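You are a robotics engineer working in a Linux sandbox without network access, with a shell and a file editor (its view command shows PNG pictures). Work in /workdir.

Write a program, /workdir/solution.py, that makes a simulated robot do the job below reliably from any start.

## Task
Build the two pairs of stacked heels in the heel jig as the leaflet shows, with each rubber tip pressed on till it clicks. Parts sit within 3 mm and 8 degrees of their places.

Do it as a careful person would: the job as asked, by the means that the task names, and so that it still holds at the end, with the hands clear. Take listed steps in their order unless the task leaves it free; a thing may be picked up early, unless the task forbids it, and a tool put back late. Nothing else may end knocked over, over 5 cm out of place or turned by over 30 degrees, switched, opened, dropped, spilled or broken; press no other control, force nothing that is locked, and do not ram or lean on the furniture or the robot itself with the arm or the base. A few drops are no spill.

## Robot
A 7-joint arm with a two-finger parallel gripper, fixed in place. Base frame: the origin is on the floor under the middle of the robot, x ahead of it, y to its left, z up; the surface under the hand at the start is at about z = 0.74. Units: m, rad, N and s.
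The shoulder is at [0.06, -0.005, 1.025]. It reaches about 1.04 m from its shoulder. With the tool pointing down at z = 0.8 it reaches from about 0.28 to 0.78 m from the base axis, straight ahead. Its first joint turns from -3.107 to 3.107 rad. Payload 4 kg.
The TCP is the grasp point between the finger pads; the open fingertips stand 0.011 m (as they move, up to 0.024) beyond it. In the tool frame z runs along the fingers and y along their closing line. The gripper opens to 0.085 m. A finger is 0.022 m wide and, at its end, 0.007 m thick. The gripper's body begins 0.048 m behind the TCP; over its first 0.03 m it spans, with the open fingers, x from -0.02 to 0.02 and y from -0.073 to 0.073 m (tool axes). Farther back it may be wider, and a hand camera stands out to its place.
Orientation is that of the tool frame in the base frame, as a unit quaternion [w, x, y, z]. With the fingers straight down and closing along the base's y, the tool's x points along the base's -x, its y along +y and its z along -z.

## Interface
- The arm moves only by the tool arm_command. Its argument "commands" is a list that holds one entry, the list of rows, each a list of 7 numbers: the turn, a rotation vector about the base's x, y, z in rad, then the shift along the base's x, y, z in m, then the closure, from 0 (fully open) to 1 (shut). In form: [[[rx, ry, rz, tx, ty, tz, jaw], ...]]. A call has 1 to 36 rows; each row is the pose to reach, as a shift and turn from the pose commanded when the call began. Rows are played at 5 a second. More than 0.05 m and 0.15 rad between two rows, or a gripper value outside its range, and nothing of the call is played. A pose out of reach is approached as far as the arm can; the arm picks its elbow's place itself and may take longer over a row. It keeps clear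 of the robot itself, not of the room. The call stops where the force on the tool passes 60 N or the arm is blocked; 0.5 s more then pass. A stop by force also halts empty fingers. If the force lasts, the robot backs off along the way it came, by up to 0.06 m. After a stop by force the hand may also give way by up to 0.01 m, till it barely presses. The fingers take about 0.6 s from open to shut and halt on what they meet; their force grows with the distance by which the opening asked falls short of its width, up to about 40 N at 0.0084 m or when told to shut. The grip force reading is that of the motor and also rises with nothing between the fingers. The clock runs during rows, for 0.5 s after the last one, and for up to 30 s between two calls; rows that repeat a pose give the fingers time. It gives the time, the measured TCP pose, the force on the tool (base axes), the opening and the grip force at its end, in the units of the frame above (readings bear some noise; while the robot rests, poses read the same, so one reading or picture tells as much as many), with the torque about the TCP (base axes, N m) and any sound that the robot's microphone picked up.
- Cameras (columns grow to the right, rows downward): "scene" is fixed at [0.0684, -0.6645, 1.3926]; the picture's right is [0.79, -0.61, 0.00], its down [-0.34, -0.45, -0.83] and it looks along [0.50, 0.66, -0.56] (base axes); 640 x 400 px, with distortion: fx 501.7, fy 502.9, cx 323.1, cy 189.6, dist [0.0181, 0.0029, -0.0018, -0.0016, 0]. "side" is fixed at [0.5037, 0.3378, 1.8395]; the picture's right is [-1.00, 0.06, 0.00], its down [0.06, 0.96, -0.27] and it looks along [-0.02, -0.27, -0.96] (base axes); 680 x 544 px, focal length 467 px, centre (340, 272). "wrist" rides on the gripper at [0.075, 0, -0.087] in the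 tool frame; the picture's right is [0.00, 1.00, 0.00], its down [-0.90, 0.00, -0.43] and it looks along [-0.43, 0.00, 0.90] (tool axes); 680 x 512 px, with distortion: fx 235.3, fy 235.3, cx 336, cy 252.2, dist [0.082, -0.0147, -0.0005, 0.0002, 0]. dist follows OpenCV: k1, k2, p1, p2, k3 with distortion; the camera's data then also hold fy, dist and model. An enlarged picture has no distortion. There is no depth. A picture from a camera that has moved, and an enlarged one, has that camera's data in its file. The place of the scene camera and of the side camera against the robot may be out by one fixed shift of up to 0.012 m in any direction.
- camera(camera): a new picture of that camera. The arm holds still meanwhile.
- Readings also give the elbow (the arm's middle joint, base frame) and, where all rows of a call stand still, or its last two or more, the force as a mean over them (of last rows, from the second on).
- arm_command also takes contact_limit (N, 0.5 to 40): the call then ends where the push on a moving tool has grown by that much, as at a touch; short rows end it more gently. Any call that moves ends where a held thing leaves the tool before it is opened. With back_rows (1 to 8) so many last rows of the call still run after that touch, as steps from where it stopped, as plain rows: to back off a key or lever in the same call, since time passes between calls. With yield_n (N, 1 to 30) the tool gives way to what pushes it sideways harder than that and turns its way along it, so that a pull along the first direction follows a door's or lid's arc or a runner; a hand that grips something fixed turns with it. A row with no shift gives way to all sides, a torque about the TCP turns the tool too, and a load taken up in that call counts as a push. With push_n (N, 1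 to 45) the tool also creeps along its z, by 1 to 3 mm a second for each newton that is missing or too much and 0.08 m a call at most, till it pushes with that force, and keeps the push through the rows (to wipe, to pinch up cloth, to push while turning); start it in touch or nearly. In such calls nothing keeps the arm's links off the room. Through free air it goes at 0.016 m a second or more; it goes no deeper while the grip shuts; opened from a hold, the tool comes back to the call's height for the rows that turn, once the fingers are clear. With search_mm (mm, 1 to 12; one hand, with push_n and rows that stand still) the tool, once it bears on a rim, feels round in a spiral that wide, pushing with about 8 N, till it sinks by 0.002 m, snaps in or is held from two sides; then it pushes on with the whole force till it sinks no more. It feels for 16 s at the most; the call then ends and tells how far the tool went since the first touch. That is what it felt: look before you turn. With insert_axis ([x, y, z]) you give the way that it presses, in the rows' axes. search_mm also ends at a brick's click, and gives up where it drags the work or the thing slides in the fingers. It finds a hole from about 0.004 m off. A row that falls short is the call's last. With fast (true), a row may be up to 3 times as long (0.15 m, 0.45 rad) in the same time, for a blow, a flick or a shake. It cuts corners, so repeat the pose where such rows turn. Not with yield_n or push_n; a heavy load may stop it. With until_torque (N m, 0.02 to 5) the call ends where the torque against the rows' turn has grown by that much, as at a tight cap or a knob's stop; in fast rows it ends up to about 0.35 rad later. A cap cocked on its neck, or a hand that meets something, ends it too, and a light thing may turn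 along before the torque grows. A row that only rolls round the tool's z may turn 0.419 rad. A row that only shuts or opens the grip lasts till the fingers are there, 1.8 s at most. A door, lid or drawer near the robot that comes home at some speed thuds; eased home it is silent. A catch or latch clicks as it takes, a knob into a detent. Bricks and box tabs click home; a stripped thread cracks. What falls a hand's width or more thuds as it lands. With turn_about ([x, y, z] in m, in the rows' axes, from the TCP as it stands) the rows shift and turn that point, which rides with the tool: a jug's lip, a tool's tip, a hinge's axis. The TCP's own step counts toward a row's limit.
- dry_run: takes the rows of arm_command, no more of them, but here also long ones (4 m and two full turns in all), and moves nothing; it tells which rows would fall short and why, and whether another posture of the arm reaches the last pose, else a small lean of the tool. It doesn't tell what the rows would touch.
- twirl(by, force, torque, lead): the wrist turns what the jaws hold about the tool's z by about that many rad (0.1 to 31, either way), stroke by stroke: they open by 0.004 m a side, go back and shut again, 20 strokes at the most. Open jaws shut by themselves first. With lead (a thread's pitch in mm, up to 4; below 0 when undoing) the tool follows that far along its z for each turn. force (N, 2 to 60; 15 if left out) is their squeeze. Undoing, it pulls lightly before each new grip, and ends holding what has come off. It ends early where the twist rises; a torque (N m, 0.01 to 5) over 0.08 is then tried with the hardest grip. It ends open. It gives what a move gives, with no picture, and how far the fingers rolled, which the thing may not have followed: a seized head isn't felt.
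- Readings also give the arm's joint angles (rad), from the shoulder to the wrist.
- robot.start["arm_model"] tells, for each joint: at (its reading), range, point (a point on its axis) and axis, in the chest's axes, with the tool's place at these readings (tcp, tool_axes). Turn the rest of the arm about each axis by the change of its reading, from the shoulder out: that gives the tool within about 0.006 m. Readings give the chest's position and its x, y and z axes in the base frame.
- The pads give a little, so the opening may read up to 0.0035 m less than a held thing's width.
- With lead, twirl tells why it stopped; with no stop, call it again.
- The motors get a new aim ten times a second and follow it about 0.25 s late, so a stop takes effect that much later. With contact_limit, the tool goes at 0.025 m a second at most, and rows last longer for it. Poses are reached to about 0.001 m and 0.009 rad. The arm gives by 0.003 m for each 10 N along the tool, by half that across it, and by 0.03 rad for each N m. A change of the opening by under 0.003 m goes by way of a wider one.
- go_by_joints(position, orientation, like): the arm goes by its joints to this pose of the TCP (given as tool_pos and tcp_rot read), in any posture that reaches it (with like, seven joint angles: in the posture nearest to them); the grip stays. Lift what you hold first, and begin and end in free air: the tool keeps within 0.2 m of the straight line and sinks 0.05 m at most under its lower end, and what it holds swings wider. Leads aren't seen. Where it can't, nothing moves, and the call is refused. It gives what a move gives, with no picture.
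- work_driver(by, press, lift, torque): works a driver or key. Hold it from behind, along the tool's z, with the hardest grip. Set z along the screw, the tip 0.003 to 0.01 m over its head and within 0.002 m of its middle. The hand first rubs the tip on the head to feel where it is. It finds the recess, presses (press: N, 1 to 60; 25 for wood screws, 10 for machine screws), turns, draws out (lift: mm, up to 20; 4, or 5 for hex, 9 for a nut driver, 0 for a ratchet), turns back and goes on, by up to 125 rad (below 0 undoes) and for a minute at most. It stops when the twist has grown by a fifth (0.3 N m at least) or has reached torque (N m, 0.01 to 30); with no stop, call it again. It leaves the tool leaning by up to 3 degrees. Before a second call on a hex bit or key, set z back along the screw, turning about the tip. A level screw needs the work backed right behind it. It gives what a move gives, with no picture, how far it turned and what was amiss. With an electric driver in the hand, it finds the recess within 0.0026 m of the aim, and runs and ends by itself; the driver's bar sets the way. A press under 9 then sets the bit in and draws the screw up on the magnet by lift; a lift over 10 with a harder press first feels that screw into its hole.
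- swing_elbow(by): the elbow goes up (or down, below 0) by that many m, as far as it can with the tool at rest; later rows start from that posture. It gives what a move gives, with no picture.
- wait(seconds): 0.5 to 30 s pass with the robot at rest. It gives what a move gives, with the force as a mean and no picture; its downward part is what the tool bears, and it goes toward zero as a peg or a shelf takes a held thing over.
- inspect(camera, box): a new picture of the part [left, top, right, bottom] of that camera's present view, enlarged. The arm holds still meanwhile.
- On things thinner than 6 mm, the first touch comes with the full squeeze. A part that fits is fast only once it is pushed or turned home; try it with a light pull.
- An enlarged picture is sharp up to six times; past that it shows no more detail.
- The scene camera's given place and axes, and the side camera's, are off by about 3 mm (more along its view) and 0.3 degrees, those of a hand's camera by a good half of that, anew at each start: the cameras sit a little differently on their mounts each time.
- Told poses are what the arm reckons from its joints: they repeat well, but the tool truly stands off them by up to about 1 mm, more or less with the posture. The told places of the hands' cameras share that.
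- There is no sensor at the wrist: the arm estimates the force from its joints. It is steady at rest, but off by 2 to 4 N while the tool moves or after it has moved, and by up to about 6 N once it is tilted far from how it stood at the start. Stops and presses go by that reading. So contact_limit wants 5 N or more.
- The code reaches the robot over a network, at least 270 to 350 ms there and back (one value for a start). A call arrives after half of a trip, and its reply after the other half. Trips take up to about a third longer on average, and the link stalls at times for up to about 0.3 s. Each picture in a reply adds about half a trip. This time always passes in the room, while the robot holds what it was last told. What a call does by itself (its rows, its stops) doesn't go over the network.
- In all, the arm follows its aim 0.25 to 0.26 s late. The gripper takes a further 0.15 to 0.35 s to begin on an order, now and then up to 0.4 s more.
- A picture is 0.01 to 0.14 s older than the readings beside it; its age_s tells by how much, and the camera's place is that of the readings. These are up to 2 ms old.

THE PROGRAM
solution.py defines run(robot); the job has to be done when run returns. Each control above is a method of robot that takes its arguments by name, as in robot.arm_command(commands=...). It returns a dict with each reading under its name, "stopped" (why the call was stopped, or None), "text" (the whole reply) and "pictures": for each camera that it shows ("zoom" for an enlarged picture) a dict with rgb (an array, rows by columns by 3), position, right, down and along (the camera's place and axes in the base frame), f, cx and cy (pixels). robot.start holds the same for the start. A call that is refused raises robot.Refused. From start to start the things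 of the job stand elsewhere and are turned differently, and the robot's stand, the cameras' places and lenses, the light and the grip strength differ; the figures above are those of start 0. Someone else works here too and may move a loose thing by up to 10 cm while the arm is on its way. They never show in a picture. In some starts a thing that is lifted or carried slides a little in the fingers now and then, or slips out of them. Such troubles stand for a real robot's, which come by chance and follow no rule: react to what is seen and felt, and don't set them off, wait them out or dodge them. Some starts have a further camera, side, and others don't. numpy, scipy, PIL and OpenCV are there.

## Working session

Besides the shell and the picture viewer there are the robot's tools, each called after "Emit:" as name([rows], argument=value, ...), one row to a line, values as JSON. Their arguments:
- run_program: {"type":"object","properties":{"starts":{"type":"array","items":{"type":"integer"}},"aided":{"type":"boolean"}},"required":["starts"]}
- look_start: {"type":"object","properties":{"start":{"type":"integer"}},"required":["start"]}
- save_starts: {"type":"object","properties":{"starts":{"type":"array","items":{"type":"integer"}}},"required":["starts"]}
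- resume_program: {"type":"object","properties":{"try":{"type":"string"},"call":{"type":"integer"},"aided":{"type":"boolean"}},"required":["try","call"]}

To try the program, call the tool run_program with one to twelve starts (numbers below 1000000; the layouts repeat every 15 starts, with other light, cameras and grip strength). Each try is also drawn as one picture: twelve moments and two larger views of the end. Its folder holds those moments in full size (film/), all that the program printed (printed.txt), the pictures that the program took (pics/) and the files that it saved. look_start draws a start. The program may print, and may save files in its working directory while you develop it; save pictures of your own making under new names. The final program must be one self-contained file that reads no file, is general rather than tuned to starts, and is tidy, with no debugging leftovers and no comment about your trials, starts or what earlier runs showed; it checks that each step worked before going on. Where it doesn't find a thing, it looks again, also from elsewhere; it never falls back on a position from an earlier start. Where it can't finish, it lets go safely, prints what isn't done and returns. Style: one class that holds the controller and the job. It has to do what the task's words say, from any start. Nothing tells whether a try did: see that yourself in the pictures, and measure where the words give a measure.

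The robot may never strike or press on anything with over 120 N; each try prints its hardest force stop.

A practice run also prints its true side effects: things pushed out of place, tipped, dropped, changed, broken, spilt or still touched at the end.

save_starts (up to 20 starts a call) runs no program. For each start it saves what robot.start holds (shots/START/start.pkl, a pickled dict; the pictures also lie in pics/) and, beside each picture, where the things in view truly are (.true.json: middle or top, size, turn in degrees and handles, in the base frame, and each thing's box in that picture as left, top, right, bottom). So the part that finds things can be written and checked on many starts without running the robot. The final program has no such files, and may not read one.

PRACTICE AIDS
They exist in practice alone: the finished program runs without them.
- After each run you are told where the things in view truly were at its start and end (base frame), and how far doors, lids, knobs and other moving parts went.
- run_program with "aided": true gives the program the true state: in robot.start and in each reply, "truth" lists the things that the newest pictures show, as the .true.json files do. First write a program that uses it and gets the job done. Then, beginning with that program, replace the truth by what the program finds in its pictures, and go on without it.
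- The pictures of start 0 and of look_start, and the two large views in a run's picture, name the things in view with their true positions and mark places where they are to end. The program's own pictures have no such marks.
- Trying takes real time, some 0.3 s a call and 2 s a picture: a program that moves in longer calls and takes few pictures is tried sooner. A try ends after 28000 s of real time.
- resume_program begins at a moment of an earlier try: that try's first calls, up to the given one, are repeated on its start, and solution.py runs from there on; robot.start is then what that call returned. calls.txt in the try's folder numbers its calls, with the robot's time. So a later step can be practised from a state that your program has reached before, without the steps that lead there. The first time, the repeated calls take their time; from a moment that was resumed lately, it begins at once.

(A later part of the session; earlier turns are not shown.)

```bash
cd /workdir && sed -n 1,420p src/main.py
```

```text
"""Builds the two pairs of stacked heels in the heel jig, step by step as the leaflet shows.

Everything is found with the wrist camera, by laying edge models of the parts, the jig and the
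leaflet over its pictures. A thing's frame is a record of axes and origin. A tool pose is
[x, y, z, yaw, lean about tool x, lean about tool y], where yaw is the direction of the camera side.
"""
from collections import Counter
from contextlib import suppress
from itertools import islice
from types import SimpleNamespace as Record

import cv2
import numpy as np
from scipy import ndimage
from scipy.spatial.transform import Rotation

MM = 0.001
UP = np.array([0.0, 0.0, 1.0])
RISE = np.array([0.0, 0.0, 1.0, 0.0, 0.0, 0.0])
DOWNWARD = np.diag([1.0, -1.0, -1.0])
TABLE_HEIGHT = 0.74
OVERLOOK = np.array([0.46, 0.0, 1.1])   # a place for the hand that is higher than all on the table
FULL_OPENING = 0.0852
PICTURE_SIZE = np.array([680, 512])
LEAN_LIMITS = (-0.8, 1.35)   # of the hand close over the table; below 0 the camera goes down
MOST_SETBACKS = 12


# ---------------------------------------------------------------- geometry

def changed(record, **values):
    return Record(**{**vars(record), **values})


def turn(vector):
    return Rotation.from_rotvec(vector).as_matrix()


def spin(angle):
    return turn(np.multiply.outer(angle, UP))


def unit(v):
    return v / np.maximum(np.linalg.norm(v, axis=-1, keepdims=True), 1e-12)


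def wrap(angle):
    return (angle + np.pi) % (2 * np.pi) - np.pi


def heading(axes):
    return np.arctan2(axes[1, 0], axes[0, 0])


def grid(*ranges):
    return np.stack(np.meshgrid(*ranges, indexing="ij"), -1).reshape(-1, len(ranges))


def span(half, step):
    return np.arange(-round(half / step), round(half / step) + 1) * step


def placed(thing, points):
    """Points of a thing's own frame, in the frame that it stands in."""
    return points @ thing.axes.T + thing.origin


def local(thing, points):
    return (points - thing.origin) @ thing.axes


def tool_frame(pose):
    return Record(axes=spin(pose[3]) @ DOWNWARD @ turn([pose[4], pose[5], 0]), origin=pose[:3])


def tool_pose(axes, origin, near):
    """The pose of a tool frame, with its yaw within half a turn of near."""
    _, _, z, w = Rotation.from_matrix(DOWNWARD @ axes).as_quat()
    yaw = near + wrap(-2 * np.arctan2(z, w) - near)
    return np.r_[origin, yaw, Rotation.from_matrix((spin(yaw) @ DOWNWARD).T @ axes).as_rotvec()[:2]]


def trace(poses, step):
    """The way through poses, cut into steps short enough for one row each."""
    way = []
    for a, b in zip(poses, poses[1:]):
        d = b - a
        count = int(np.ceil(max(np.linalg.norm(d[:3]) / step, np.linalg.norm(d[3:]) / 0.13, 0.5)))
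        way += [a + d * k / count for k in range(1, count + 1)]
    return way


def finger_reach(opening):
    """How far the fingertips stand beyond the TCP; they swing on a link of 57.5 mm."""
    return np.sqrt(0.0575 ** 2 - (opening / 2 - 0.0057) ** 2) - 0.0332


def hand_boxes(opening):
    """Low and high corners of boxes round the hand (tool frame). The first six are the fingers."""
    tip, h = finger_reach(opening), opening / 2
    finger = [(0.011, h, h + 0.008, tip - 0.008, tip), (0.012, h, h + 0.014, tip - 0.04, tip - 0.007),
              (0.02, max(h - 0.02, 0), h + 0.033, tip - 0.07, tip - 0.038)]
    boxes = [((-x, s * a, low), (x, s * b, high)) for s in (-1, 1) for x, a, b, low, high in finger]
    boxes += [((-0.02, -0.072, -0.105), (0.02, 0.072, tip - 0.065)), ((-0.04, -0.045, -0.2), (0.04, 0.045, -0.065)),
              ((-0.055, -0.02, -0.14), (0, 0.02, -0.075)), ((0, -0.022, -0.13), (0.1, 0.022, -0.08)),
              ((0, -0.045, -0.2), (0.08, 0.045, -0.135)), ((-0.05, -0.05, -0.36), (0.05, 0.05, -0.2))]
    return np.sort(boxes, axis=1)


def corners(boxes):
    return np.where(grid(*[[False, True]] * 3), boxes[:, None, 1], boxes[:, None, 0])


# ---------------------------------------------------------------- the things of the job

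def d_outline(half, flat, rear, z, corner=4.0):
    """Points and anticlockwise tangents round a D whose flat side faces +y. Sizes are in mm."""
    side = np.linspace(rear + half, flat - corner, 7)
    arc = np.linspace(np.pi, 2 * np.pi, 21)[1:-1]
    points = ([(half, y) for y in side] + [(x, flat) for x in np.linspace(1, -1, 12) * (half - corner)]
              + [(-half, y) for y in side[::-1]] + [(half * np.cos(a), rear + half + half * np.sin(a)) for a in arc])
    tangents = [(0, 1)] * 7 + [(-1, 0)] * 12 + [(0, -1)] * 7 + [(-np.sin(a), np.cos(a)) for a in arc]
    return np.c_[points, np.full(len(points), z)] * MM, np.c_[tangents, np.zeros(len(points))]


def part_form(name, foot, top, height, above=(), below=(), pins=(), grip=1.7):
    """A part in its own frame, whose origin is on the underside between the pins or holes. Sizes are in mm.

    above and below are (x, y, tangent) along the marks on its two faces, darker to their left;
    grip is the fingertips' height on the part.
    """
    low, tangents = d_outline(*foot, 0)
    high, _ = d_outline(*top, height - 0.3)
    marks = np.reshape([(x * MM, y * MM, height * MM, *along, 0) for x, y, along in above]
                       + [(x * MM, -y * MM, 0, along[0], -along[1], 0) for x, y, along in below], (-1, 6))
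    centre = np.array([0, (foot[1] + foot[2]) / 2, height / 2]) * MM
    return Record(name=name, foot=low, top=high, walls=np.cross(tangents, high - low), marks=marks[:, :3],
                  edges=np.r_[low, high, marks[:, :3]], tangents=np.r_[tangents, tangents, marks[:, 3:]],
                  signs=np.r_[np.zeros(2 * len(low)), np.ones(len(marks))], height=height * MM, grip=grip * MM,
                  body=np.r_[low, (low + high) / 2, high, high * [0.5, 0.5, 1], np.reshape(pins, (-1, 3)) * MM],
                  centre=centre, inside=centre + 0.78 * (np.r_[low[::2], high[1::2]] - centre))


HOLES = [(x + 2.96 * np.cos(a), 2.96 * np.sin(a), (-np.sin(a), np.cos(a)))
         for x in (-10, 10) for a in np.arange(12) * np.pi / 6]
TREAD = ([(x, 13.7 - 7.02 * rib + 1.6 * s, (s, 0)) for rib in range(5) for s in (-1, 1) for x in (-8, 8)]
         + [(s * half, 13.7 - 7.02 * rib, (0, -s)) for rib, half in enumerate((17, 17, 17, 15)) for s in (-1, 1)])
CORE = part_form("core", (27, 24, -32), (23.5, 22, -27), 32, pins=grid([-12, 12], [-2, 2], [40, 48, 55]), grip=16)
LOWER = part_form("lift", (23.5, 22, -27), (22.26, 20.95, -25.6), 9, HOLES, HOLES)
UPPER = part_form("lift", (22.5, 21.4, -25.6), (21.4, 20.6, -23.9), 9, HOLES, HOLES)
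TIP = part_form("tip", (21.5, 20.9, -24.2), (20.7, 20.3, -23), 9, TREAD, HOLES)

# The leaflet's steps, with the colours for the pockets from left to right.
STEPS = [("red", "red", "black", "black"), ("cream", "cream", "orange", "orange"),
         ("brown", "brown", "grey", "grey"), ("rubber",) * 4]
FORMS = dict(red=CORE, black=CORE, cream=LOWER, orange=LOWER, brown=UPPER, grey=UPPER, rubber=TIP)
# Red, green and blue, as shares of the table's.
COLOURS = dict(red=(0.57, 0.24, 0.28), black=(0.27, 0.27, 0.29), cream=(0.97, 0.9, 0.78), orange=(0.87, 0.57, 0.35),
               brown=(0.46, 0.33, 0.27), grey=(0.69, 0.7, 0.71), rubber=(0.26, 0.27, 0.28),
               table=(0.92, 0.92, 0.92), jig=(0.33, 0.42, 0.4))

# The jig's frame lies on the table under its middle, with y toward the leaflet.
PLATE = np.array([[-179, -44, 0], [179, 36, 12]]) * MM
POCKETS = grid(np.linspace(-1.5, 1.5, 4) * 84.2, [0], [12]) * MM
RIM, RIM_ALONG = d_outline(32.14, 29.12, -37.12, 7.2, corner=9)
RIM_POINTS, RIM_TANGENTS = (POCKETS[:, None] + RIM).reshape(-1, 3), np.tile(RIM_ALONG, (4, 1))
JIG_BODY = np.r_[RIM_POINTS, grid(np.linspace(*PLATE[:, 0], 73), np.linspace(*PLATE[:, 1], 9), [0.005, 0.012])]

# The leaflet's frame lies on the table under the middle of its lower edge. It leans back.
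SHEET = np.array([[1, 0, 0], [0, np.sin(np.radians(18)), np.cos(np.radians(18))]])
SHEET_BODY = np.r_[grid(span(0.21, 0.01), np.linspace(0, 0.297, 31)) @ SHEET,
                   [p for p in grid([-0.21, 0.21], np.arange(0, 0.19, 0.01), np.arange(0, 0.29, 0.01))
                    if abs(p[1] - 0.092) < 0.092 * (1 - p[2] / 0.283)]]
PRINTED_LINES = [(grid(span(0.19, 0.01), [0.0075, 0.136, 0.265]), SHEET[0]),
                 (grid([-0.202, -0.101, 0.202], np.arange(0.015, 0.26, 0.008)), SHEET[1]),
                 (grid([0.0, 0.101], np.arange(0.14, 0.26, 0.008)), SHEET[1]),
                 (grid([0.051], np.arange(0.015, 0.13, 0.008)), SHEET[1])]


def body(part):
    return placed(part, part.form.body)


def centre(part):
    return placed(part, part.form.centre)


def name(part):
    return f"{part.colour} {part.form.name}"


def turned_over(part):
    return changed(part, axes=part.axes * [-1, 1, -1], origin=placed(part, part.form.height * UP))


def same(a, b, distance=0.006):
    return (a.colour == b.colour and np.linalg.norm(a.origin - b.origin) < distance
            and np.linalg.norm(a.axes - b.axes) < 0.25)


def righting_leans(held):
    """Leans of the hand, best first, at which a held part that is let go on the table comes down on its underside.

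    One that lay upside down cannot be brought level. It is set on its edge: either leaning so far that it tips
    over the right way, or upright on its flat, to be taken again. In between, it might fall either way.
    """
    leans, tilt = [], np.arctan2(held.axes[0, 2], -held.axes[2, 2])
    for lean in np.clip(tilt, *LEAN_LIMITS) * np.r_[np.linspace(1, 0.5, 11), 0.3, 0]:
        up = tool_frame(np.r_[0, 0, 0, 0, 0, lean]).axes[2]
        stands = abs(tilt - lean) > 1.6 and up @ held.axes[:, 1] < -0.97
        free = (corners(hand_boxes(held.width)[6:]) @ up).min() > (body(held) @ up).min() + 0.002
        if free and (stands or abs(tilt - lean) < 1.27):
            leans.append(lean)
    return leans


def showing(form, eye):
    """Which edge points of a part show from eye (in its frame). Of two edges close together only the outer counts."""
    eye = eye[..., None, :]
    wall = (form.walls * unit(eye - form.foot)).sum(-1)
    far, near, above = wall > 0, (wall <= 0) | (wall > 2 * MM), eye[..., 2] > form.centre[2]
    return np.concatenate([np.where(above, far, near), np.where(above, near, far), above == (form.marks[:, 2] > 0)], -1)


# ---------------------------------------------------------------- pictures

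def make_view(picture, mount, distance):
    """A picture with its camera and two maps of the doubled edge direction, whose length is near 1 on an edge."""
    u, _, vt = np.linalg.svd([picture["right"], picture["down"], picture["along"]])
    log = np.log(picture["rgb"].astype(np.float32) + 12)
    free = np.zeros(log.shape[:2], np.float32)
    free[4:-4, 4:-4] = 1
    blur = max(0.6 * MM * picture["f"] / distance, 1.0)
    image = cv2.GaussianBlur(log, (0, 0), blur)
    gx, gy = (cv2.Sobel(image, cv2.CV_32F, *d, scale=np.hypot(blur, 0.8) * 0.31) for d in ((1, 0), (0, 1)))
    xx, yy, xy = (gx * gx).sum(2), (gy * gy).sum(2), (gx * gy).sum(2)
    sharp = np.dstack([xx - yy, 2 * xy]) * (free / (xx + yy + 0.022))[..., None]
    return mounted(Record(told=(np.array(picture["position"]), u @ vt), focal=picture["f"], free=free,
                          middle=np.array([picture["cx"], picture["cy"]]), scale=picture["f"] / distance,
                          image=cv2.GaussianBlur(log, (0, 0), 1.0), sharp=sharp,
                          soft=cv2.GaussianBlur(sharp, (0, 0), 1.5 * blur)), mount)


def mounted(view, mount):
    """The view with the camera shifted and turned on its mount."""
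    eye, axes = view.told
    return changed(view, eye=eye + mount[:3] @ axes, axes=turn(mount[3:]).T @ axes)


def project(view, points):
    v = (points - view.eye) @ view.axes.T
    return v[..., :2] / np.maximum(v[..., 2:], 0.005) * view.focal + view.middle


def without(view, bodies):
    """The view with what these convex bodies cover marked as hidden."""
    free = view.free.copy()
    for points in bodies:
        cv2.fillConvexPoly(free, cv2.convexHull(project(view, points).clip(-9999, 9999).astype(np.int32)), 0)
    return changed(view, free=free, sharp=view.sharp * free[..., None], soft=view.soft * free[..., None])


def sample(image, pixels):
    rows = pixels.reshape(-1, pixels.shape[-2], 2).astype(np.float32)
    return cv2.remap(image, rows, None, cv2.INTER_LINEAR).reshape(pixels.shape[:-1] + image.shape[2:])


def shown(view, points):
    return sample(view.free, project(view, points)) > 0.5


def shown_from_above(view, points):
    return shown(view, points) & (unit(view.eye - points)[..., 2] > 0.45)


def normals(view, points, tangents):
    """Pixels of edge points, and their outward normals in the picture."""
    pixels = project(view, points)
    along = unit(project(view, points + 1e-4 * tangents) - pixels)
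    return pixels, along[..., ::-1] * [-1, 1]


def agreement(edges, pixels, normal):
    values = sample(edges, pixels)
    return values[..., 0] * (normal[..., 0] ** 2 - normal[..., 1] ** 2) + values[..., 1] * 2 * normal.prod(-1)


def nearest_edges(image, pixels, normal, sign, reach):
    """Offset (px) and strength of the edge along each normal. A sign of 1 asks for a darker inside."""
    steps = np.arange(-np.ceil(reach) - 1, np.ceil(reach) + 1.1, 0.5)
    line = pixels[:, None] + steps[:, None] * normal[:, None]
    profile = sum(sample(image, line + k * normal[:, None, ::-1] * [1, -1]) for k in (-1.5, 0, 1.5)) / 3
    slope = profile[:, 2:] - profile[:, :-2]
    size = np.linalg.norm(slope, axis=2) * (slope.sum(2) * sign[:, None] >= 0)
    before, here, after, steps = size[:, :-2], size[:, 1:-1], size[:, 2:], steps[2:-2]
    peaks = np.where((here >= before) & (here >= after), here, 0)
    best = np.arange(len(pixels)), np.argmax(peaks * np.exp(-(steps / reach) ** 2), 1)
    shift = (before - after)[best] / np.minimum((before + after - 2 * here)[best], -1e-9) / 4
    return steps[best[1]] + np.clip(shift, -0.5, 0.5), peaks[best]


def fit_edges(model, start, spread, reaches):
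    """Adjusts parameters till model(x), a list of (view, points, tangents, signs), lies on the pictures' edges.

    spread is how far each may stray from start; reaches are the search distances of the rounds, in mm.
    Gives the parameters and the share of the points in view that lie on an edge.
    """
    def misses(x):
        pixels = np.concatenate([project(view, points) for view, points, _, _ in model(x)])
        return ((pixels - found[:, :2]) * found[:, 2:4]).sum(1)

    x, spread = np.array(start, float), np.array(spread)
    for reach in reaches:
        found = []
        for view, points, tangents, sign in model(x):
            limit = max(reach * MM * view.focal / np.median(abs((points - view.eye) @ view.axes[2])), 1.5)
            pixels, normal = normals(view, points, tangents)
            offset, size = nearest_edges(view.image, pixels, normal, sign, limit)
            found.append(np.c_[pixels + offset[:, None] * normal, normal / max(limit / 4, 0.5),
                               size ** 2 / (size ** 2 + 0.03 ** 2), shown(view, points)])
        found = np.concatenate(found)
        weight, miss, step = found[:, 4] * found[:, 5], misses(x), np.zeros(len(x))
        slopes = np.array([(misses(x + d) - miss) * 1e3 for d in np.diag(spread) * 1e-3])
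        for _ in range(5):
            weighted = slopes * weight / (1 + (miss + step @ slopes) ** 2)
            step = -np.linalg.solve(weighted @ slopes.T + np.eye(len(x)), weighted @ miss + (x - start) / spread)
        x += step * spread
    return x, (weight * (abs(misses(x)) < 2)).sum() / max(found[:, 5].sum(), 1)


# ---------------------------------------------------------------- finding parts

def part_edges(view, part, which=None):
    """Points, tangents and signs of a part's edges: those that show in the view, or the chosen ones."""
    form = part.form
    which = showing(form, local(part, view.eye)) if which is None else which
    return placed(part, form.edges[which]), form.tangents[which] @ part.axes.T, form.signs[which]


def match(view, part):
    """How well the part's edges agree with the picture, up to 1."""
    points, tangents, _ = part_edges(view, part)
    scores = agreement(view.sharp, *normals(view, points, tangents))
    return scores.sum() / max(shown(view, points).sum(), 0.8 * len(points))


def search(view, edges, form, centres, attitudes):
    """The part that suits a map of edges best among all these places and attitudes."""
    best, mean = Record(score=-np.inf), centres.mean(0)
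    for axes in attitudes:
        part = Record(form=form, axes=axes, origin=mean - axes @ form.centre)
        points, tangents, _ = part_edges(view, part)
        _, normal = normals(view, points, tangents)
        scores = agreement(edges, project(view, (centres - mean)[:, None] + points), normal).mean(1)
        if scores.max() > best.score:
            best = changed(part, origin=part.origin + centres[scores.argmax()] - mean, score=scores.max())
    return best


def settle(views, part, spread, reaches=(2, 1.5, 1, 1, 0.7)):
    """The part fitted closely to the pictures. spread: shifts along and turns about its own axes."""
    def moved(x):
        return changed(part, axes=part.axes @ turn(x[3:]), origin=placed(part, x[:3]))

    def model(x):
        return [(view, *part_edges(view, moved(x), which)) for view, which in zip(views, chosen)]

    chosen = [showing(part.form, local(part, view.eye)) for view in views]
    x, share = fit_edges(model, np.zeros(6), np.maximum(spread, 1e-6), reaches)
    return changed(moved(x), share=share, score=np.mean([match(view, moved(x)) for view in views]))


def round_spots(view, z):
    """Places at height z that are ringed by edges at about a part's radius."""
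    step = 2 * MM
    rough = grid(np.arange(0.1, 1.1, 0.02), span(0.9, 0.02), [z])
    rough = rough[shown_from_above(view, rough)]
    if len(rough) < 2:
        return np.zeros((0, 3))
    xs, ys = (np.arange(rough[:, i].min() - 0.03, rough[:, i].max() + 0.03, step) for i in (0, 1))
    points = grid(xs, ys, [z]).reshape(len(xs), len(ys), 3)
    ring = (grid(span(0.03, step), span(0.03, step)) @ [1, 1j]).reshape(31, 31)
    total = 0
    for angle in np.arange(8) * np.pi / 8:
        strength = np.maximum(agreement(view.sharp, *normals(view, points, spin(angle)[:, 1])), 0) ** 2
        sector = np.exp(-((abs(ring) - 0.024) / 0.005) ** 4) * (abs(wrap(2 * (np.angle(ring) - angle))) <= np.pi / 8)
        total = total + np.sqrt(np.maximum(cv2.filter2D(strength, -1, sector / sector.sum()), 0)) / 8
    total = cv2.GaussianBlur(total, (0, 0), 1.5)
    return points[(total >= cv2.dilate(total, np.ones((15, 15)))) & (total > 0.19) & shown_from_above(view, points)]


def lying_part(view, form, spot):
    """The best part of this form that lies flat on the table near spot."""
    places = spot + grid(span(0.016, 0.002), span(0.016, 0.002), [form.centre[2]])
    rough = search(view, view.soft, form, places, spin(np.arange(40) * np.pi / 20))
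    places = centre(rough) + grid(span(0.0024, 0.0006), span(0.0024, 0.0006), [0])
    return search(view, view.sharp, form, places, spin(span(0.15, 0.03)) @ rough.axes)


def table_colour(view, points):
    """Log colour of the bare table: that of the brightest of these points."""
    colours = sample(view.image, project(view, points))[shown(view, points)]
    return np.median(colours[colours.min(1) >= np.percentile(colours.min(1), 60)], axis=0)


def colour_miss(tint, colour, shade=0.08):
    """How far a log colour against the table is from a named one, allowing for glare and, by weight, for shade."""
    misses = tint[..., None, :] - np.log(np.add.outer([0, 0.1, 0.2], COLOURS[colour]))
    return np.linalg.norm(misses @ [[shade, 1, 0], [shade, -1, 1], [shade, 0, -1]], axis=-1).min(-1)


def colour_of(view, part):
    """The part's colour among those that its kind comes in, or None where too little of it shows."""
    inside = placed(part, part.form.inside)
    around = placed(part, np.r_[part.form.foot * 1.4, part.form.foot * 1.9])
    if shown(view, inside).mean() < 0.5 or shown(view, around).mean() < 0.2:
        return None
    tint = np.median(sample(view.image, project(view, inside))[shown(view, inside)], 0) - table_colour(view, around)
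    miss, colour = min((colour_miss(tint, colour), colour) for colour in FORMS if FORMS[colour].name == part.form.name)
    return colour if miss < 0.35 else None
```

```bash
cd /workdir && sed -n 420,830p src/main.py
```

```text
    return colour if miss < 0.35 else None


def alike(a, b):
    return np.allclose(COLOURS[a], COLOURS[b], atol=0.05)


def painted(view, colour, table, twins):
    """The view with a map of where it has this colour; what known twins of that colour cover counts for little."""
    tint = cv2.GaussianBlur(view.image, (0, 0), 0.7 * MM * view.scale) - table_colour(view, table)
    others = np.min([colour_miss(tint, other, 0.15) for other in COLOURS if not alike(colour, other)], axis=0)
    paint = np.clip(0.5 + (np.minimum(others, 0.3) - colour_miss(tint, colour, 0.15)) / 0.08, 0, 1) * view.free
    return changed(view, paint=(paint * (0.3 + 0.7 * without(view, map(body, twins)).free)).astype(np.float32))


def painted_spots(views, around, reach):
    """The places above the table round a point where the most views show the colour."""
    step = 3 * MM
    axes = span(reach, step), span(reach, step), np.arange(0.003, 0.085, step)
    points = around + grid(*axes).reshape(-1, len(axes[2]), 3)
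    votes = 1
    for view in views:
        edged = cv2.GaussianBlur(np.linalg.norm(view.soft, axis=2) ** 2 * view.paint, (0, 0), 0.014 * view.scale)
        votes = votes * (0.003 + sample(np.sqrt(edged) * cv2.GaussianBlur(view.paint, (0, 0), 0.01 * view.scale),
                                        project(view, points)))
    votes = votes.reshape([len(axis) for axis in axes])
    peaks = np.flatnonzero(votes == ndimage.maximum_filter(votes, 11))
    return points.reshape(-1, 3)[peaks[np.argsort(-votes.flat[peaks])[:5]]]


def fallen_part(views, form, spot, tilt, table, random):
    """The best part near spot that is tilted by about so much; a swarm of poses closes in on it."""
    count, some = 1200, slice(None, None, 2)
    first, last = random.uniform(-np.pi, np.pi, (2, count))
    axes = spin(first) @ turn(np.outer(random.normal(tilt, 0.4, count), [1, 0, 0])) @ spin(last)
    centres = spot + random.normal(0, 0.007, (count, 3))
    for noise in np.geomspace(3.5, 0.4, 12) * MM:
        points, inside = ((p - form.centre) @ axes.transpose(0, 2, 1) for p in (form.edges[some], form.inside[some]))
        centres[:, 2] = np.maximum(centres[:, 2], table - points[..., 2].min(1))
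        scores = 0
        for view in views:
            shows = showing(form, form.centre + ((view.eye - centres)[:, None] @ axes)[:, 0])[:, some]
            fits = agreement(cv2.GaussianBlur(view.sharp, (0, 0), noise * view.scale * 0.7),
                             *normals(view, centres[:, None] + points, form.tangents[some] @ axes.transpose(0, 2, 1)))
            paint = sample(view.paint, project(view, centres[:, None] + inside)).mean(1)
            scores = scores + ((fits * shows).sum(1) / shows.sum(1) + 0.03) * (paint + 0.1)
        best = np.argsort(-scores)[np.arange(count) // 12]
        part = Record(form=form, axes=axes[best[0]], origin=centres[best[0]] - axes[best[0]] @ form.centre)
        axes = turn(random.normal(0, 40 * noise, (count, 3))) @ axes[best]
        centres = centres[best] + random.normal(0, 0.7 * noise, (count, 3))
    return part


def judged(views, part):
    """The part fitted freely to painted views, with its merit by edges and colour."""
    part = settle(views, part, [0.003] * 3 + [0.1] * 3)
    paint = np.mean([sample(view.paint, project(view, placed(part, part.form.inside))) for view in views])
    return changed(part, merit=part.score * paint ** 0.5)


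# ---------------------------------------------------------------- finding the jig and the table

def green_plate(view, z):
    """Rough place and yaw of the jig's green plate on a table at height z."""
    step = 3 * MM
    xs, ys = np.arange(0.15, 1.1, step), span(0.6, step)
    points = grid(xs, ys, [z + PLATE[1, 2]]).reshape(len(xs), len(ys), 3)
    green = np.clip((sample(view.image, project(view, points)) @ [-0.5, 1, -0.5] - 0.09) / 0.06, 0, 1)
    window = grid(span(0.12, step), span(0.21, step), [0]).reshape(81, 141, 3)
    best = (-np.inf, None)
    for yaw in span(0.3, 0.02) - np.pi / 2:
        beyond = np.maximum(PLATE[0] - window @ spin(yaw), window @ spin(yaw) - PLATE[1])[..., :2].max(-1)
        pattern = (beyond < 0) - 1.0 * ((beyond >= 0) & (beyond < 0.015))
        scores = cv2.filter2D(green * shown(view, points), -1, pattern, borderType=cv2.BORDER_CONSTANT)
        if scores.max() > best[0]:
            best = scores.max(), np.r_[points.reshape(-1, 3)[scores.argmax(), :2], z, yaw]
    return best[1]


def fit_rims(views, start, spread, reaches):
    """Fits the jig's place and yaw and the camera's mount (ten numbers) to the pockets' bright rims."""
    def model(x):
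        axes = spin(x[3])
        return [(mounted(view, x[4:]), RIM_POINTS @ axes.T + x[:3], RIM_TANGENTS @ axes.T, -np.ones(len(RIM_POINTS)))
                for view in views]

    return fit_edges(model, start, np.maximum(spread, 1e-6), reaches)


def leaflet_behind(view, jig):
    """The leaflet's frame, from the lines printed on it, and how well they match."""
    points = np.concatenate([line @ SHEET for line, _ in PRINTED_LINES])
    tangents = np.concatenate([np.tile(along, (len(line), 1)) for line, along in PRINTED_LINES])
    origins = placed(jig, grid(span(0.13, 0.003), np.arange(0.04, 0.16, 0.003), [0]))
    best = Record(score=-np.inf)
    for axes in jig.axes @ spin(span(0.18, 0.015)):
        _, normal = normals(view, points @ axes.T + origins.mean(0), tangents @ axes.T)
        scores = agreement(view.soft, project(view, origins[:, None] + points @ axes.T), normal).mean(1)
        if scores.max() > best.score:
            best = Record(axes=axes, origin=origins[scores.argmax()], score=scores.max())
    return best


def long_edge(views, jig, nearest, farthest):
    """Where the clearest edge along the table lies between two distances from the jig (its y)."""
    depths = np.arange(nearest, farthest, 0.001)
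    along = np.r_[np.arange(-0.5, -0.27, 0.005), np.arange(0.27, 0.5, 0.005)]
    points = placed(jig, grid(depths, along, [0])[:, [1, 0, 2]]).reshape(len(depths), -1, 3)
    scores = sum(agreement(view.soft, *normals(view, points, jig.axes[:, 0])) for view in views)
    return depths[scores.mean(1).argmax()]


# ---------------------------------------------------------------- the controller and the job

class HeelBuilder:
    """Drives the arm and builds the heels. A RuntimeError means that the present attempt has to be given up."""

    def __init__(self, robot):
        self.robot = robot
        model = robot.start["arm_model"]
        joints = np.array(model["point"])
        self.shoulder = joints[1] + robot.start["chest position"]
        self.links = np.linalg.norm(np.diff([*joints[1::2], model["tcp"]], axis=0), axis=1)
        self.random = np.random.default_rng(0)
        self.jaw = 0.0
        self.clicked = False
        self.note(robot.start)
        self.mount = np.zeros(6)
        camera = make_view(robot.start["pictures"]["wrist"], self.mount, 1)
        self.camera = changed(camera, eye=local(self.tool, camera.eye), axes=camera.axes @ self.tool.axes)
        self.jig = self.leaflet = None
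        self.front = self.wall = None   # the table's two long edges, as y in the jig's frame
        self.loose = []
        self.stacks = [[] for _ in POCKETS]
        self.held = None                # in the tool's frame
        self.lost = None                # the part that is to be looked for, at the place where it was last known
        self.setbacks = 0               # since the last part was fitted

    # ------------------------------------------------------------ moving

    def note(self, reply):
        w, x, y, z = reply["tcp_rot"]
        self.tool = Record(axes=Rotation.from_quat([x, y, z, w]).as_matrix(), origin=np.array(reply["tool_pos"]))
        _, _, upper_arm, _, forearm, _, roll = reply["joint angles"]
        self.pose = tool_pose(self.tool.axes, self.tool.origin, roll / 2 + self.bearing(self.tool.origin))
        self.twisted = max(abs(upper_arm), abs(forearm)) > 1.7
        self.opening = reply["grip_width"]
        self.clicked |= "snap" in str(reply.get("heard"))
        return reply

    def bearing(self, point):
        return np.arctan2(point[1] - self.shoulder[1], point[0] - self.shoulder[0])

    def play(self, way, **options):
        """Runs through the poses of way and tells why it was stopped, if it was."""
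        base = self.tool
        for first in range(0, len(way), 23):
            frames = [tool_frame(pose) for pose in way[first:first + 23]]
            rows = [[*Rotation.from_matrix(frame.axes @ base.axes.T).as_rotvec().tolist(),
                     *(frame.origin - base.origin).tolist(), float(self.jaw)] for frame in frames]
            stopped = self.note(self.robot.arm_command(commands=[rows], **options))["stopped"]
            if self.held and (self.opening < self.held.width - 0.012 or "left the tool" in str(stopped)):
                self.lost, self.held = changed(self.in_hand(self.pose), fell=True), None
                raise RuntimeError(f"the {name(self.lost)} slipped out of the fingers")
            if stopped:
                return stopped
            base = frames[-1]
        return None

    def move(self, *poses, step=0.035):
        """Moves through free air, pausing at each corner so as not to cut it."""
        way = []
        for a, b in zip([self.pose, *poses], poses):
            if not way or abs(b - a).max() > 0.002:
                way += trace([a, b], step) + [b]
        stopped = self.play(way)
        if stopped or np.linalg.norm(self.pose[:3] - poses[-1][:3]) > 0.02:
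            raise RuntimeError(stopped or "the arm fell short of a pose")

    def feel(self, pose, limit):
        """Moves slowly toward pose and ends where the push has grown by limit."""
        return self.play(trace([self.pose, pose], 0.004), contact_limit=limit)

    def set_opening(self, opening):
        self.jaw = float(np.clip(1 - opening / FULL_OPENING, 0, 1))
        self.play([self.pose] * 3)

    def take_posture(self, point, yaw, tilt):
        """Goes to a high pose in the posture that has the elbow on top and the last joint near its middle."""
        x, y, z, w = Rotation.from_matrix(tool_frame(np.r_[point, yaw, 0, tilt]).axes).as_quat().tolist()
        like = np.array([-self.bearing(point), 0.15, 0, 1.6, 0, 1.4 - tilt, yaw - self.bearing(point)])
        self.note(self.robot.go_by_joints(position=point.tolist(), orientation=[w, x, y, z], like=like.tolist()))

    def in_hand(self, pose):
        """The held part as it stands with the tool at pose."""
        frame = tool_frame(pose)
        return changed(self.held, axes=frame.axes @ self.held.axes, origin=placed(frame, self.held.origin))

    # ------------------------------------------------------------ keeping clear

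    def reach_left(self, pose):
        """How far a pose lies inside the reach of the arm with its elbow on top. A radian counts as 0.2 m."""
        upper_arm, forearm, hand = self.links
        fingers = tool_frame(pose).axes[:, 2]
        wrist = pose[:3] - hand * fingers
        r = np.linalg.norm(wrist - self.shoulder)
        dip = (np.arccos(np.clip((r * r + forearm ** 2 - upper_arm ** 2) / (2 * r * forearm), -1, 1))
               - np.arcsin((wrist[2] - self.shoulder[2]) / r))
        bend = np.arccos(np.clip(fingers @ spin(self.bearing(wrist)) @ [np.cos(dip), 0, -np.sin(dip)], -1, 1))
        return min(r - 0.245, upper_arm + forearm - r, np.hypot(*pose[:2]) - 0.29,
                   0.2 * (2.02 - bend), 0.2 * (2.55 - abs(pose[3] - self.bearing(pose))))

    def reachable(self, pose, spare=0.02):
        return self.reach_left(pose) > spare

    def obstacles(self, leave_out=None):
        """Points on all that stands on the table, each with the room that it needs."""
        parts = [part for part in sum(self.stacks, self.loose) if part is not leave_out]
        small = np.concatenate([placed(self.jig, JIG_BODY), *map(body, parts)])
        return np.r_[np.c_[small, np.zeros(len(small))],
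                     np.c_[placed(self.leaflet, SHEET_BODY), np.full(len(SHEET_BODY), 0.007)]]

    def clearance(self, poses, opening, obstacles, load=None):
        """The least gap between the hand, with what it holds, and the obstacles and the wall; 0 if under the table."""
        boxes = hand_boxes(opening)
        outline, least = corners(boxes).reshape(-1, 3), 0.03
        if load:
            outline, boxes = np.r_[outline, body(load)], np.r_[boxes, [[body(load).min(0), body(load).max(0)]]]
        for pose in poses:
            frame = tool_frame(pose)
            hand = placed(frame, outline)
            near = obstacles[(abs(obstacles[:, :3] - obstacles[:, :3].clip(hand.min(0), hand.max(0))) < 0.04).all(1)]
            points = local(frame, near[:, :3])[:, None]
            gaps = np.linalg.norm(points - points.clip(boxes[:, 0], boxes[:, 1]), axis=2)
            _, back, height = local(self.jig, hand).T
            least = min(least, (gaps - near[:, 3:]).min(initial=1), self.wall - back.max())
            if least <= 0 or height.min() < 0:
                return 0
        return least

    def route(self, goal, opening):
        """Corners of a clear way: up, back from the leaflet, across, in and down. None if there is none.

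        A held part goes low and over as few things as it can, so that it comes to no harm should it slip.
        """
        obstacles, known, spare = self.obstacles(), {}, min(0.01, self.reach_left(self.pose) - 0.002)
        others = np.array([part.origin[:2] for part in self.loose] + [[0, 0]])

        def exits(pose, z):
            high = pose + RISE * max(z - pose[2], 0)
            ways = [[high, high]]
            for direction in (-self.jig.axes[:, 1], -spin(self.bearing(pose))[:, 0]):
                for distance in (0.04, 0.08, 0.11, 0.15, 0.2, 0.26):
                    ways.append([high, high + np.r_[distance * direction, 0, 0, 0]])
            return [way + [np.r_[way[1][:2], z, way[1][3:]]] for way in ways] if self.held else ways

        def cost(poses):
            way = np.array(poses)[:, :3]
            legs = np.linalg.norm(np.diff(way, axis=0), axis=1)
            if not self.held:
                return legs.sum() + way[:, 2].max()
            points = way[:-1] + np.linspace(0.03, 0.97, 16)[:, None, None] * np.diff(way, axis=0)
            x, y, z = local(self.jig, points).T
            over_part = np.linalg.norm(points[..., None, :2] - others, axis=-1).min(-1).T < 0.045
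            over_jig = (abs(x) < PLATE[1, 0] + 0.03) & (y > PLATE[0, 1] - 0.03)
            return legs @ (30 * z + 3 * over_part + 8 * over_jig + 20 * (y < self.front + 0.045)).mean(1)

        def clear(a, b):
            key = a.tobytes() + b.tobytes()
            if key not in known:
                way = trace([a, b], 0.015)
                known[key] = (all(self.reachable(pose, spare) for pose in way)
                              and self.clearance(way, opening, obstacles, self.held) > 0.004)
            return known[key]

        heights = np.array([115, 160, 210]) * MM
        if self.held:
            heights = self.pose[2] - body(self.in_hand(self.pose))[:, 2].min() + np.array([20, 42, 65, 90, 135]) * MM
        routes = [out + back[::-1] for z in self.jig.origin[2] + heights
                  for out in exits(self.pose, z) for back in exits(goal, z)]
        for poses in sorted(routes, key=cost):
            legs = sorted(zip(poses, poses[1:]), key=lambda leg: np.linalg.norm(leg[0] - leg[1]))
            if self.reachable(poses[0], spare) and all(clear(a, b) for a, b in legs if (a != b).any()):
                return poses + [goal]
        return None

    def travel(self, goal, opening=None):
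        """Goes to goal by a clear way; an empty hand takes the given opening as it goes."""
        if not self.held and self.twisted:
            self.unwind()
        poses = self.route(goal, opening or self.opening)
        if poses is None:
            raise RuntimeError("there is no clear way for the hand")
        if opening:
            if poses[0][2] > self.pose[2] + 0.03:
                self.move(poses.pop(0))
            self.jaw = 1 - opening / FULL_OPENING
        self.move(*poses, step=0.03 if self.held else 0.04)

    def unwind(self):
        """Brings a twisted arm back to its usual posture, high above the table and with the wrist nearly straight."""
        high = np.r_[OVERLOOK, np.clip(self.pose[3] - self.bearing(self.pose), -2.3, 2.3), 0, 0]
        self.play(trace([self.pose, *(self.route(high, self.opening) or [])], 0.04))
        for ahead, up, tilt in ((0.06, 0.16, 1.2), (0.09, 0.1, 0.8), (0.09, 0.3, 1.4), (0, 0, 0)):
            if self.twisted and self.pose[2] > OVERLOOK[2] - 0.03:
                with suppress(self.robot.Refused):
                    self.take_posture(OVERLOOK + [ahead, 0, up], 0, tilt)
                    self.take_posture(OVERLOOK, 0, 0)

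    # ------------------------------------------------------------ looking

    def picture(self, point, width):
        """A new picture of about this width round a point. The fingers are marked as hidden, except in view.whole."""
        point = local(self.tool, point)
        distance = np.linalg.norm(point - self.camera.eye)
        half = PICTURE_SIZE / 2 * min(width * self.camera.focal / distance / PICTURE_SIZE[0], 1)
        middle = project(self.camera, point).clip(half, PICTURE_SIZE - half)
        reply = self.robot.inspect(camera="wrist", box=np.r_[middle - half, middle + half].round().astype(int).tolist())
        view = make_view(reply["pictures"]["zoom"], self.mount, distance)
        return changed(without(view, placed(self.tool, corners(hand_boxes(self.opening)[:6]))), whole=view)

    def look_at(self, point, width=0.55, side=0, distance=0.34):
        """A picture of a point from as high as the reach allows or from one side (1 or -1); None if out of reach."""
        obstacles = self.obstacles()
        for slant in np.radians([0, 6, 12, -12, 20, 28, 36, 45]):
            for yaw in self.bearing(point) + np.array([0, 0.5, -0.5]) - 0.25 * side:
                pose = np.r_[0, 0, 0, yaw, 0, slant + 0.1 * (side == 0)]
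                eye = point + distance * spin(yaw) @ unit(np.array([-np.tan(slant), -0.55 * side, 1]))
                pose[:3] = eye - tool_frame(pose).axes @ self.camera.eye
                if (self.reachable(pose) and self.clearance([pose], self.opening, obstacles) > 0.015
                        and self.route(pose, self.opening)):
                    self.travel(pose)
                    return self.picture(point, width)
        return None

    def find_jig(self):
        """Finds the jig and the leaflet from high up, looking from several places if need be."""
        for y, yaw, tilt in ((0, 0, 0.5), (0.12, 0, 0.4), (-0.12, 0, 0.4), (0, 0.5, 0.6), (0, -0.5, 0.6)):
            self.take_posture(OVERLOOK + [0, y, 0], yaw, tilt)
            view = self.picture(placed(self.tool, 0.35 * UP), np.inf)
            for z in TABLE_HEIGHT + np.array([0, 0.02, -0.02, 0.04, -0.04]):
                x, share = fit_rims([view], np.r_[green_plate(view, z), self.mount],
                                    [0.01, 0.01, 0.005, 0.05] + [0] * 6, (6, 4, 3, 2))
                if share > 0.62:
                    self.jig = Record(axes=spin(x[3]), origin=x[:3])
                    self.leaflet = leaflet_behind(view, self.jig)
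                    if self.leaflet.score > 0.1:
                        self.wall = local(self.jig, self.leaflet.origin)[1] + 0.1
                        return
        raise RuntimeError("the jig and its leaflet were not found")

    def calibrate(self):
        """Measures the jig and the camera's mount from both sides, and feels the height of a pocket's floor."""
        x, views = np.r_[self.jig.origin, heading(self.jig.axes), self.mount], []
        spread = np.array([0.01, 0.01, 0.003, 0.05] + [0.0015] * 3 + [0.003] * 3)
        for side in (1, -1):
            yaw = heading(self.jig.axes) + np.pi * (side < 0)
            for along, height in ((-0.11, 0.11), (-0.03, 0.14), (0.06, 0.12)):
                self.travel(np.r_[placed(self.jig, np.array([side * along, -0.01, height])), yaw, 0, 0])
                views.append(self.picture(placed(self.jig, np.array([side * (along + 0.055), 0, 0.02])), 0.25))
            x, share = fit_rims(views, np.r_[x[:4], self.mount], spread, (5, 4, 3, 2, 1, 1))
        floor = np.r_[spin(x[3]) @ POCKETS[1] + x[:3], yaw, 0, 0] + RISE * finger_reach(0.015)
        self.travel(floor + RISE * 0.06, 0.015)
        self.move(floor + RISE * 0.015)
        if not self.feel(floor - RISE * 0.015, 5) or abs(self.pose[2] - floor[2]) > 0.009:
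            raise RuntimeError("the pocket's floor was not felt where it was seen")
        x[2], spread[2] = self.pose[2] - finger_reach(self.opening) - POCKETS[1, 2], 0
        self.move(floor + RISE * 0.08)
        self.set_opening(FULL_OPENING)
        x, share = fit_rims(views, np.r_[x[:4], self.mount], spread * ([1] * 4 + [2] * 6), (5, 4, 3, 2, 1, 1, 0.7))
        if share < 0.6:
            raise RuntimeError("the jig could not be measured")
        self.jig, self.mount = Record(axes=spin(x[3]), origin=x[:3]), x[4:]

    def on_table(self, points):
        """Whether points are over the table and beside the jig and the leaflet."""
        x, y, _ = local(self.jig, points).T
        across, back, _ = local(self.leaflet, points).T
        return ((self.front < y) & (y < self.wall) & (abs(x) < 0.75) & ((abs(across) > 0.21) | (back < 0))
                & ((abs(x) > PLATE[1, 0]) | (y < PLATE[0, 1]) | (y > PLATE[1, 1])))

    def table_points(self):
        points = placed(self.jig, grid(span(0.6, 0.015), np.arange(self.front + 0.005, self.wall, 0.015), [0]))
        return points[self.on_table(points)]

    def lies_flat(self, part):
        return part.axes[2, 2] > 0.997 and abs(part.origin[2] - self.jig.origin[2]) < 0.002

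    def rested(self, part):
        """The part, made to touch the table if it nearly does, and evened out if it lies there on either face."""
        if body(part)[:, 2].min() > self.jig.origin[2] + 0.002:
            return part
        if abs(part.axes[2, 2]) > 0.997:
            part = changed(part, axes=spin(heading(part.axes)) @ (np.eye(3) if part.axes[2, 2] > 0 else DOWNWARD))
        return changed(part, origin=part.origin + UP * (self.jig.origin[2] - body(part)[:, 2].min()))

    def scan(self, view):
        """Brings the list of parts that lie flat on the table up to date with a picture; gives those seen in it."""
        flat = [part for part in self.loose if self.lies_flat(part)]
        covers = [part for part in sum(self.stacks, self.loose) if not self.lies_flat(part)]
        view = without(view, [placed(self.leaflet, SHEET_BODY), *map(body, covers)])
        guesses, seen = [part for part in flat if shown_from_above(view, body(part)).mean() > 0.6], []
        spots = round_spots(view, self.jig.origin[2] + 0.01) - 0.01 * UP
        for spot in spots[self.on_table(spots)]:
            part = max((lying_part(view, form, spot) for form in (CORE, UPPER, TIP)), key=lambda part: part.score)
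            if part.score > 0.35 and self.on_table(part.origin):
                guesses.append(part)
        for part in guesses:
            colour = colour_of(view, part)
            if colour:
                part = settle([view], changed(part, form=FORMS[colour], colour=colour), [0.003, 0.003, 0, 0, 0, 0.1])
```

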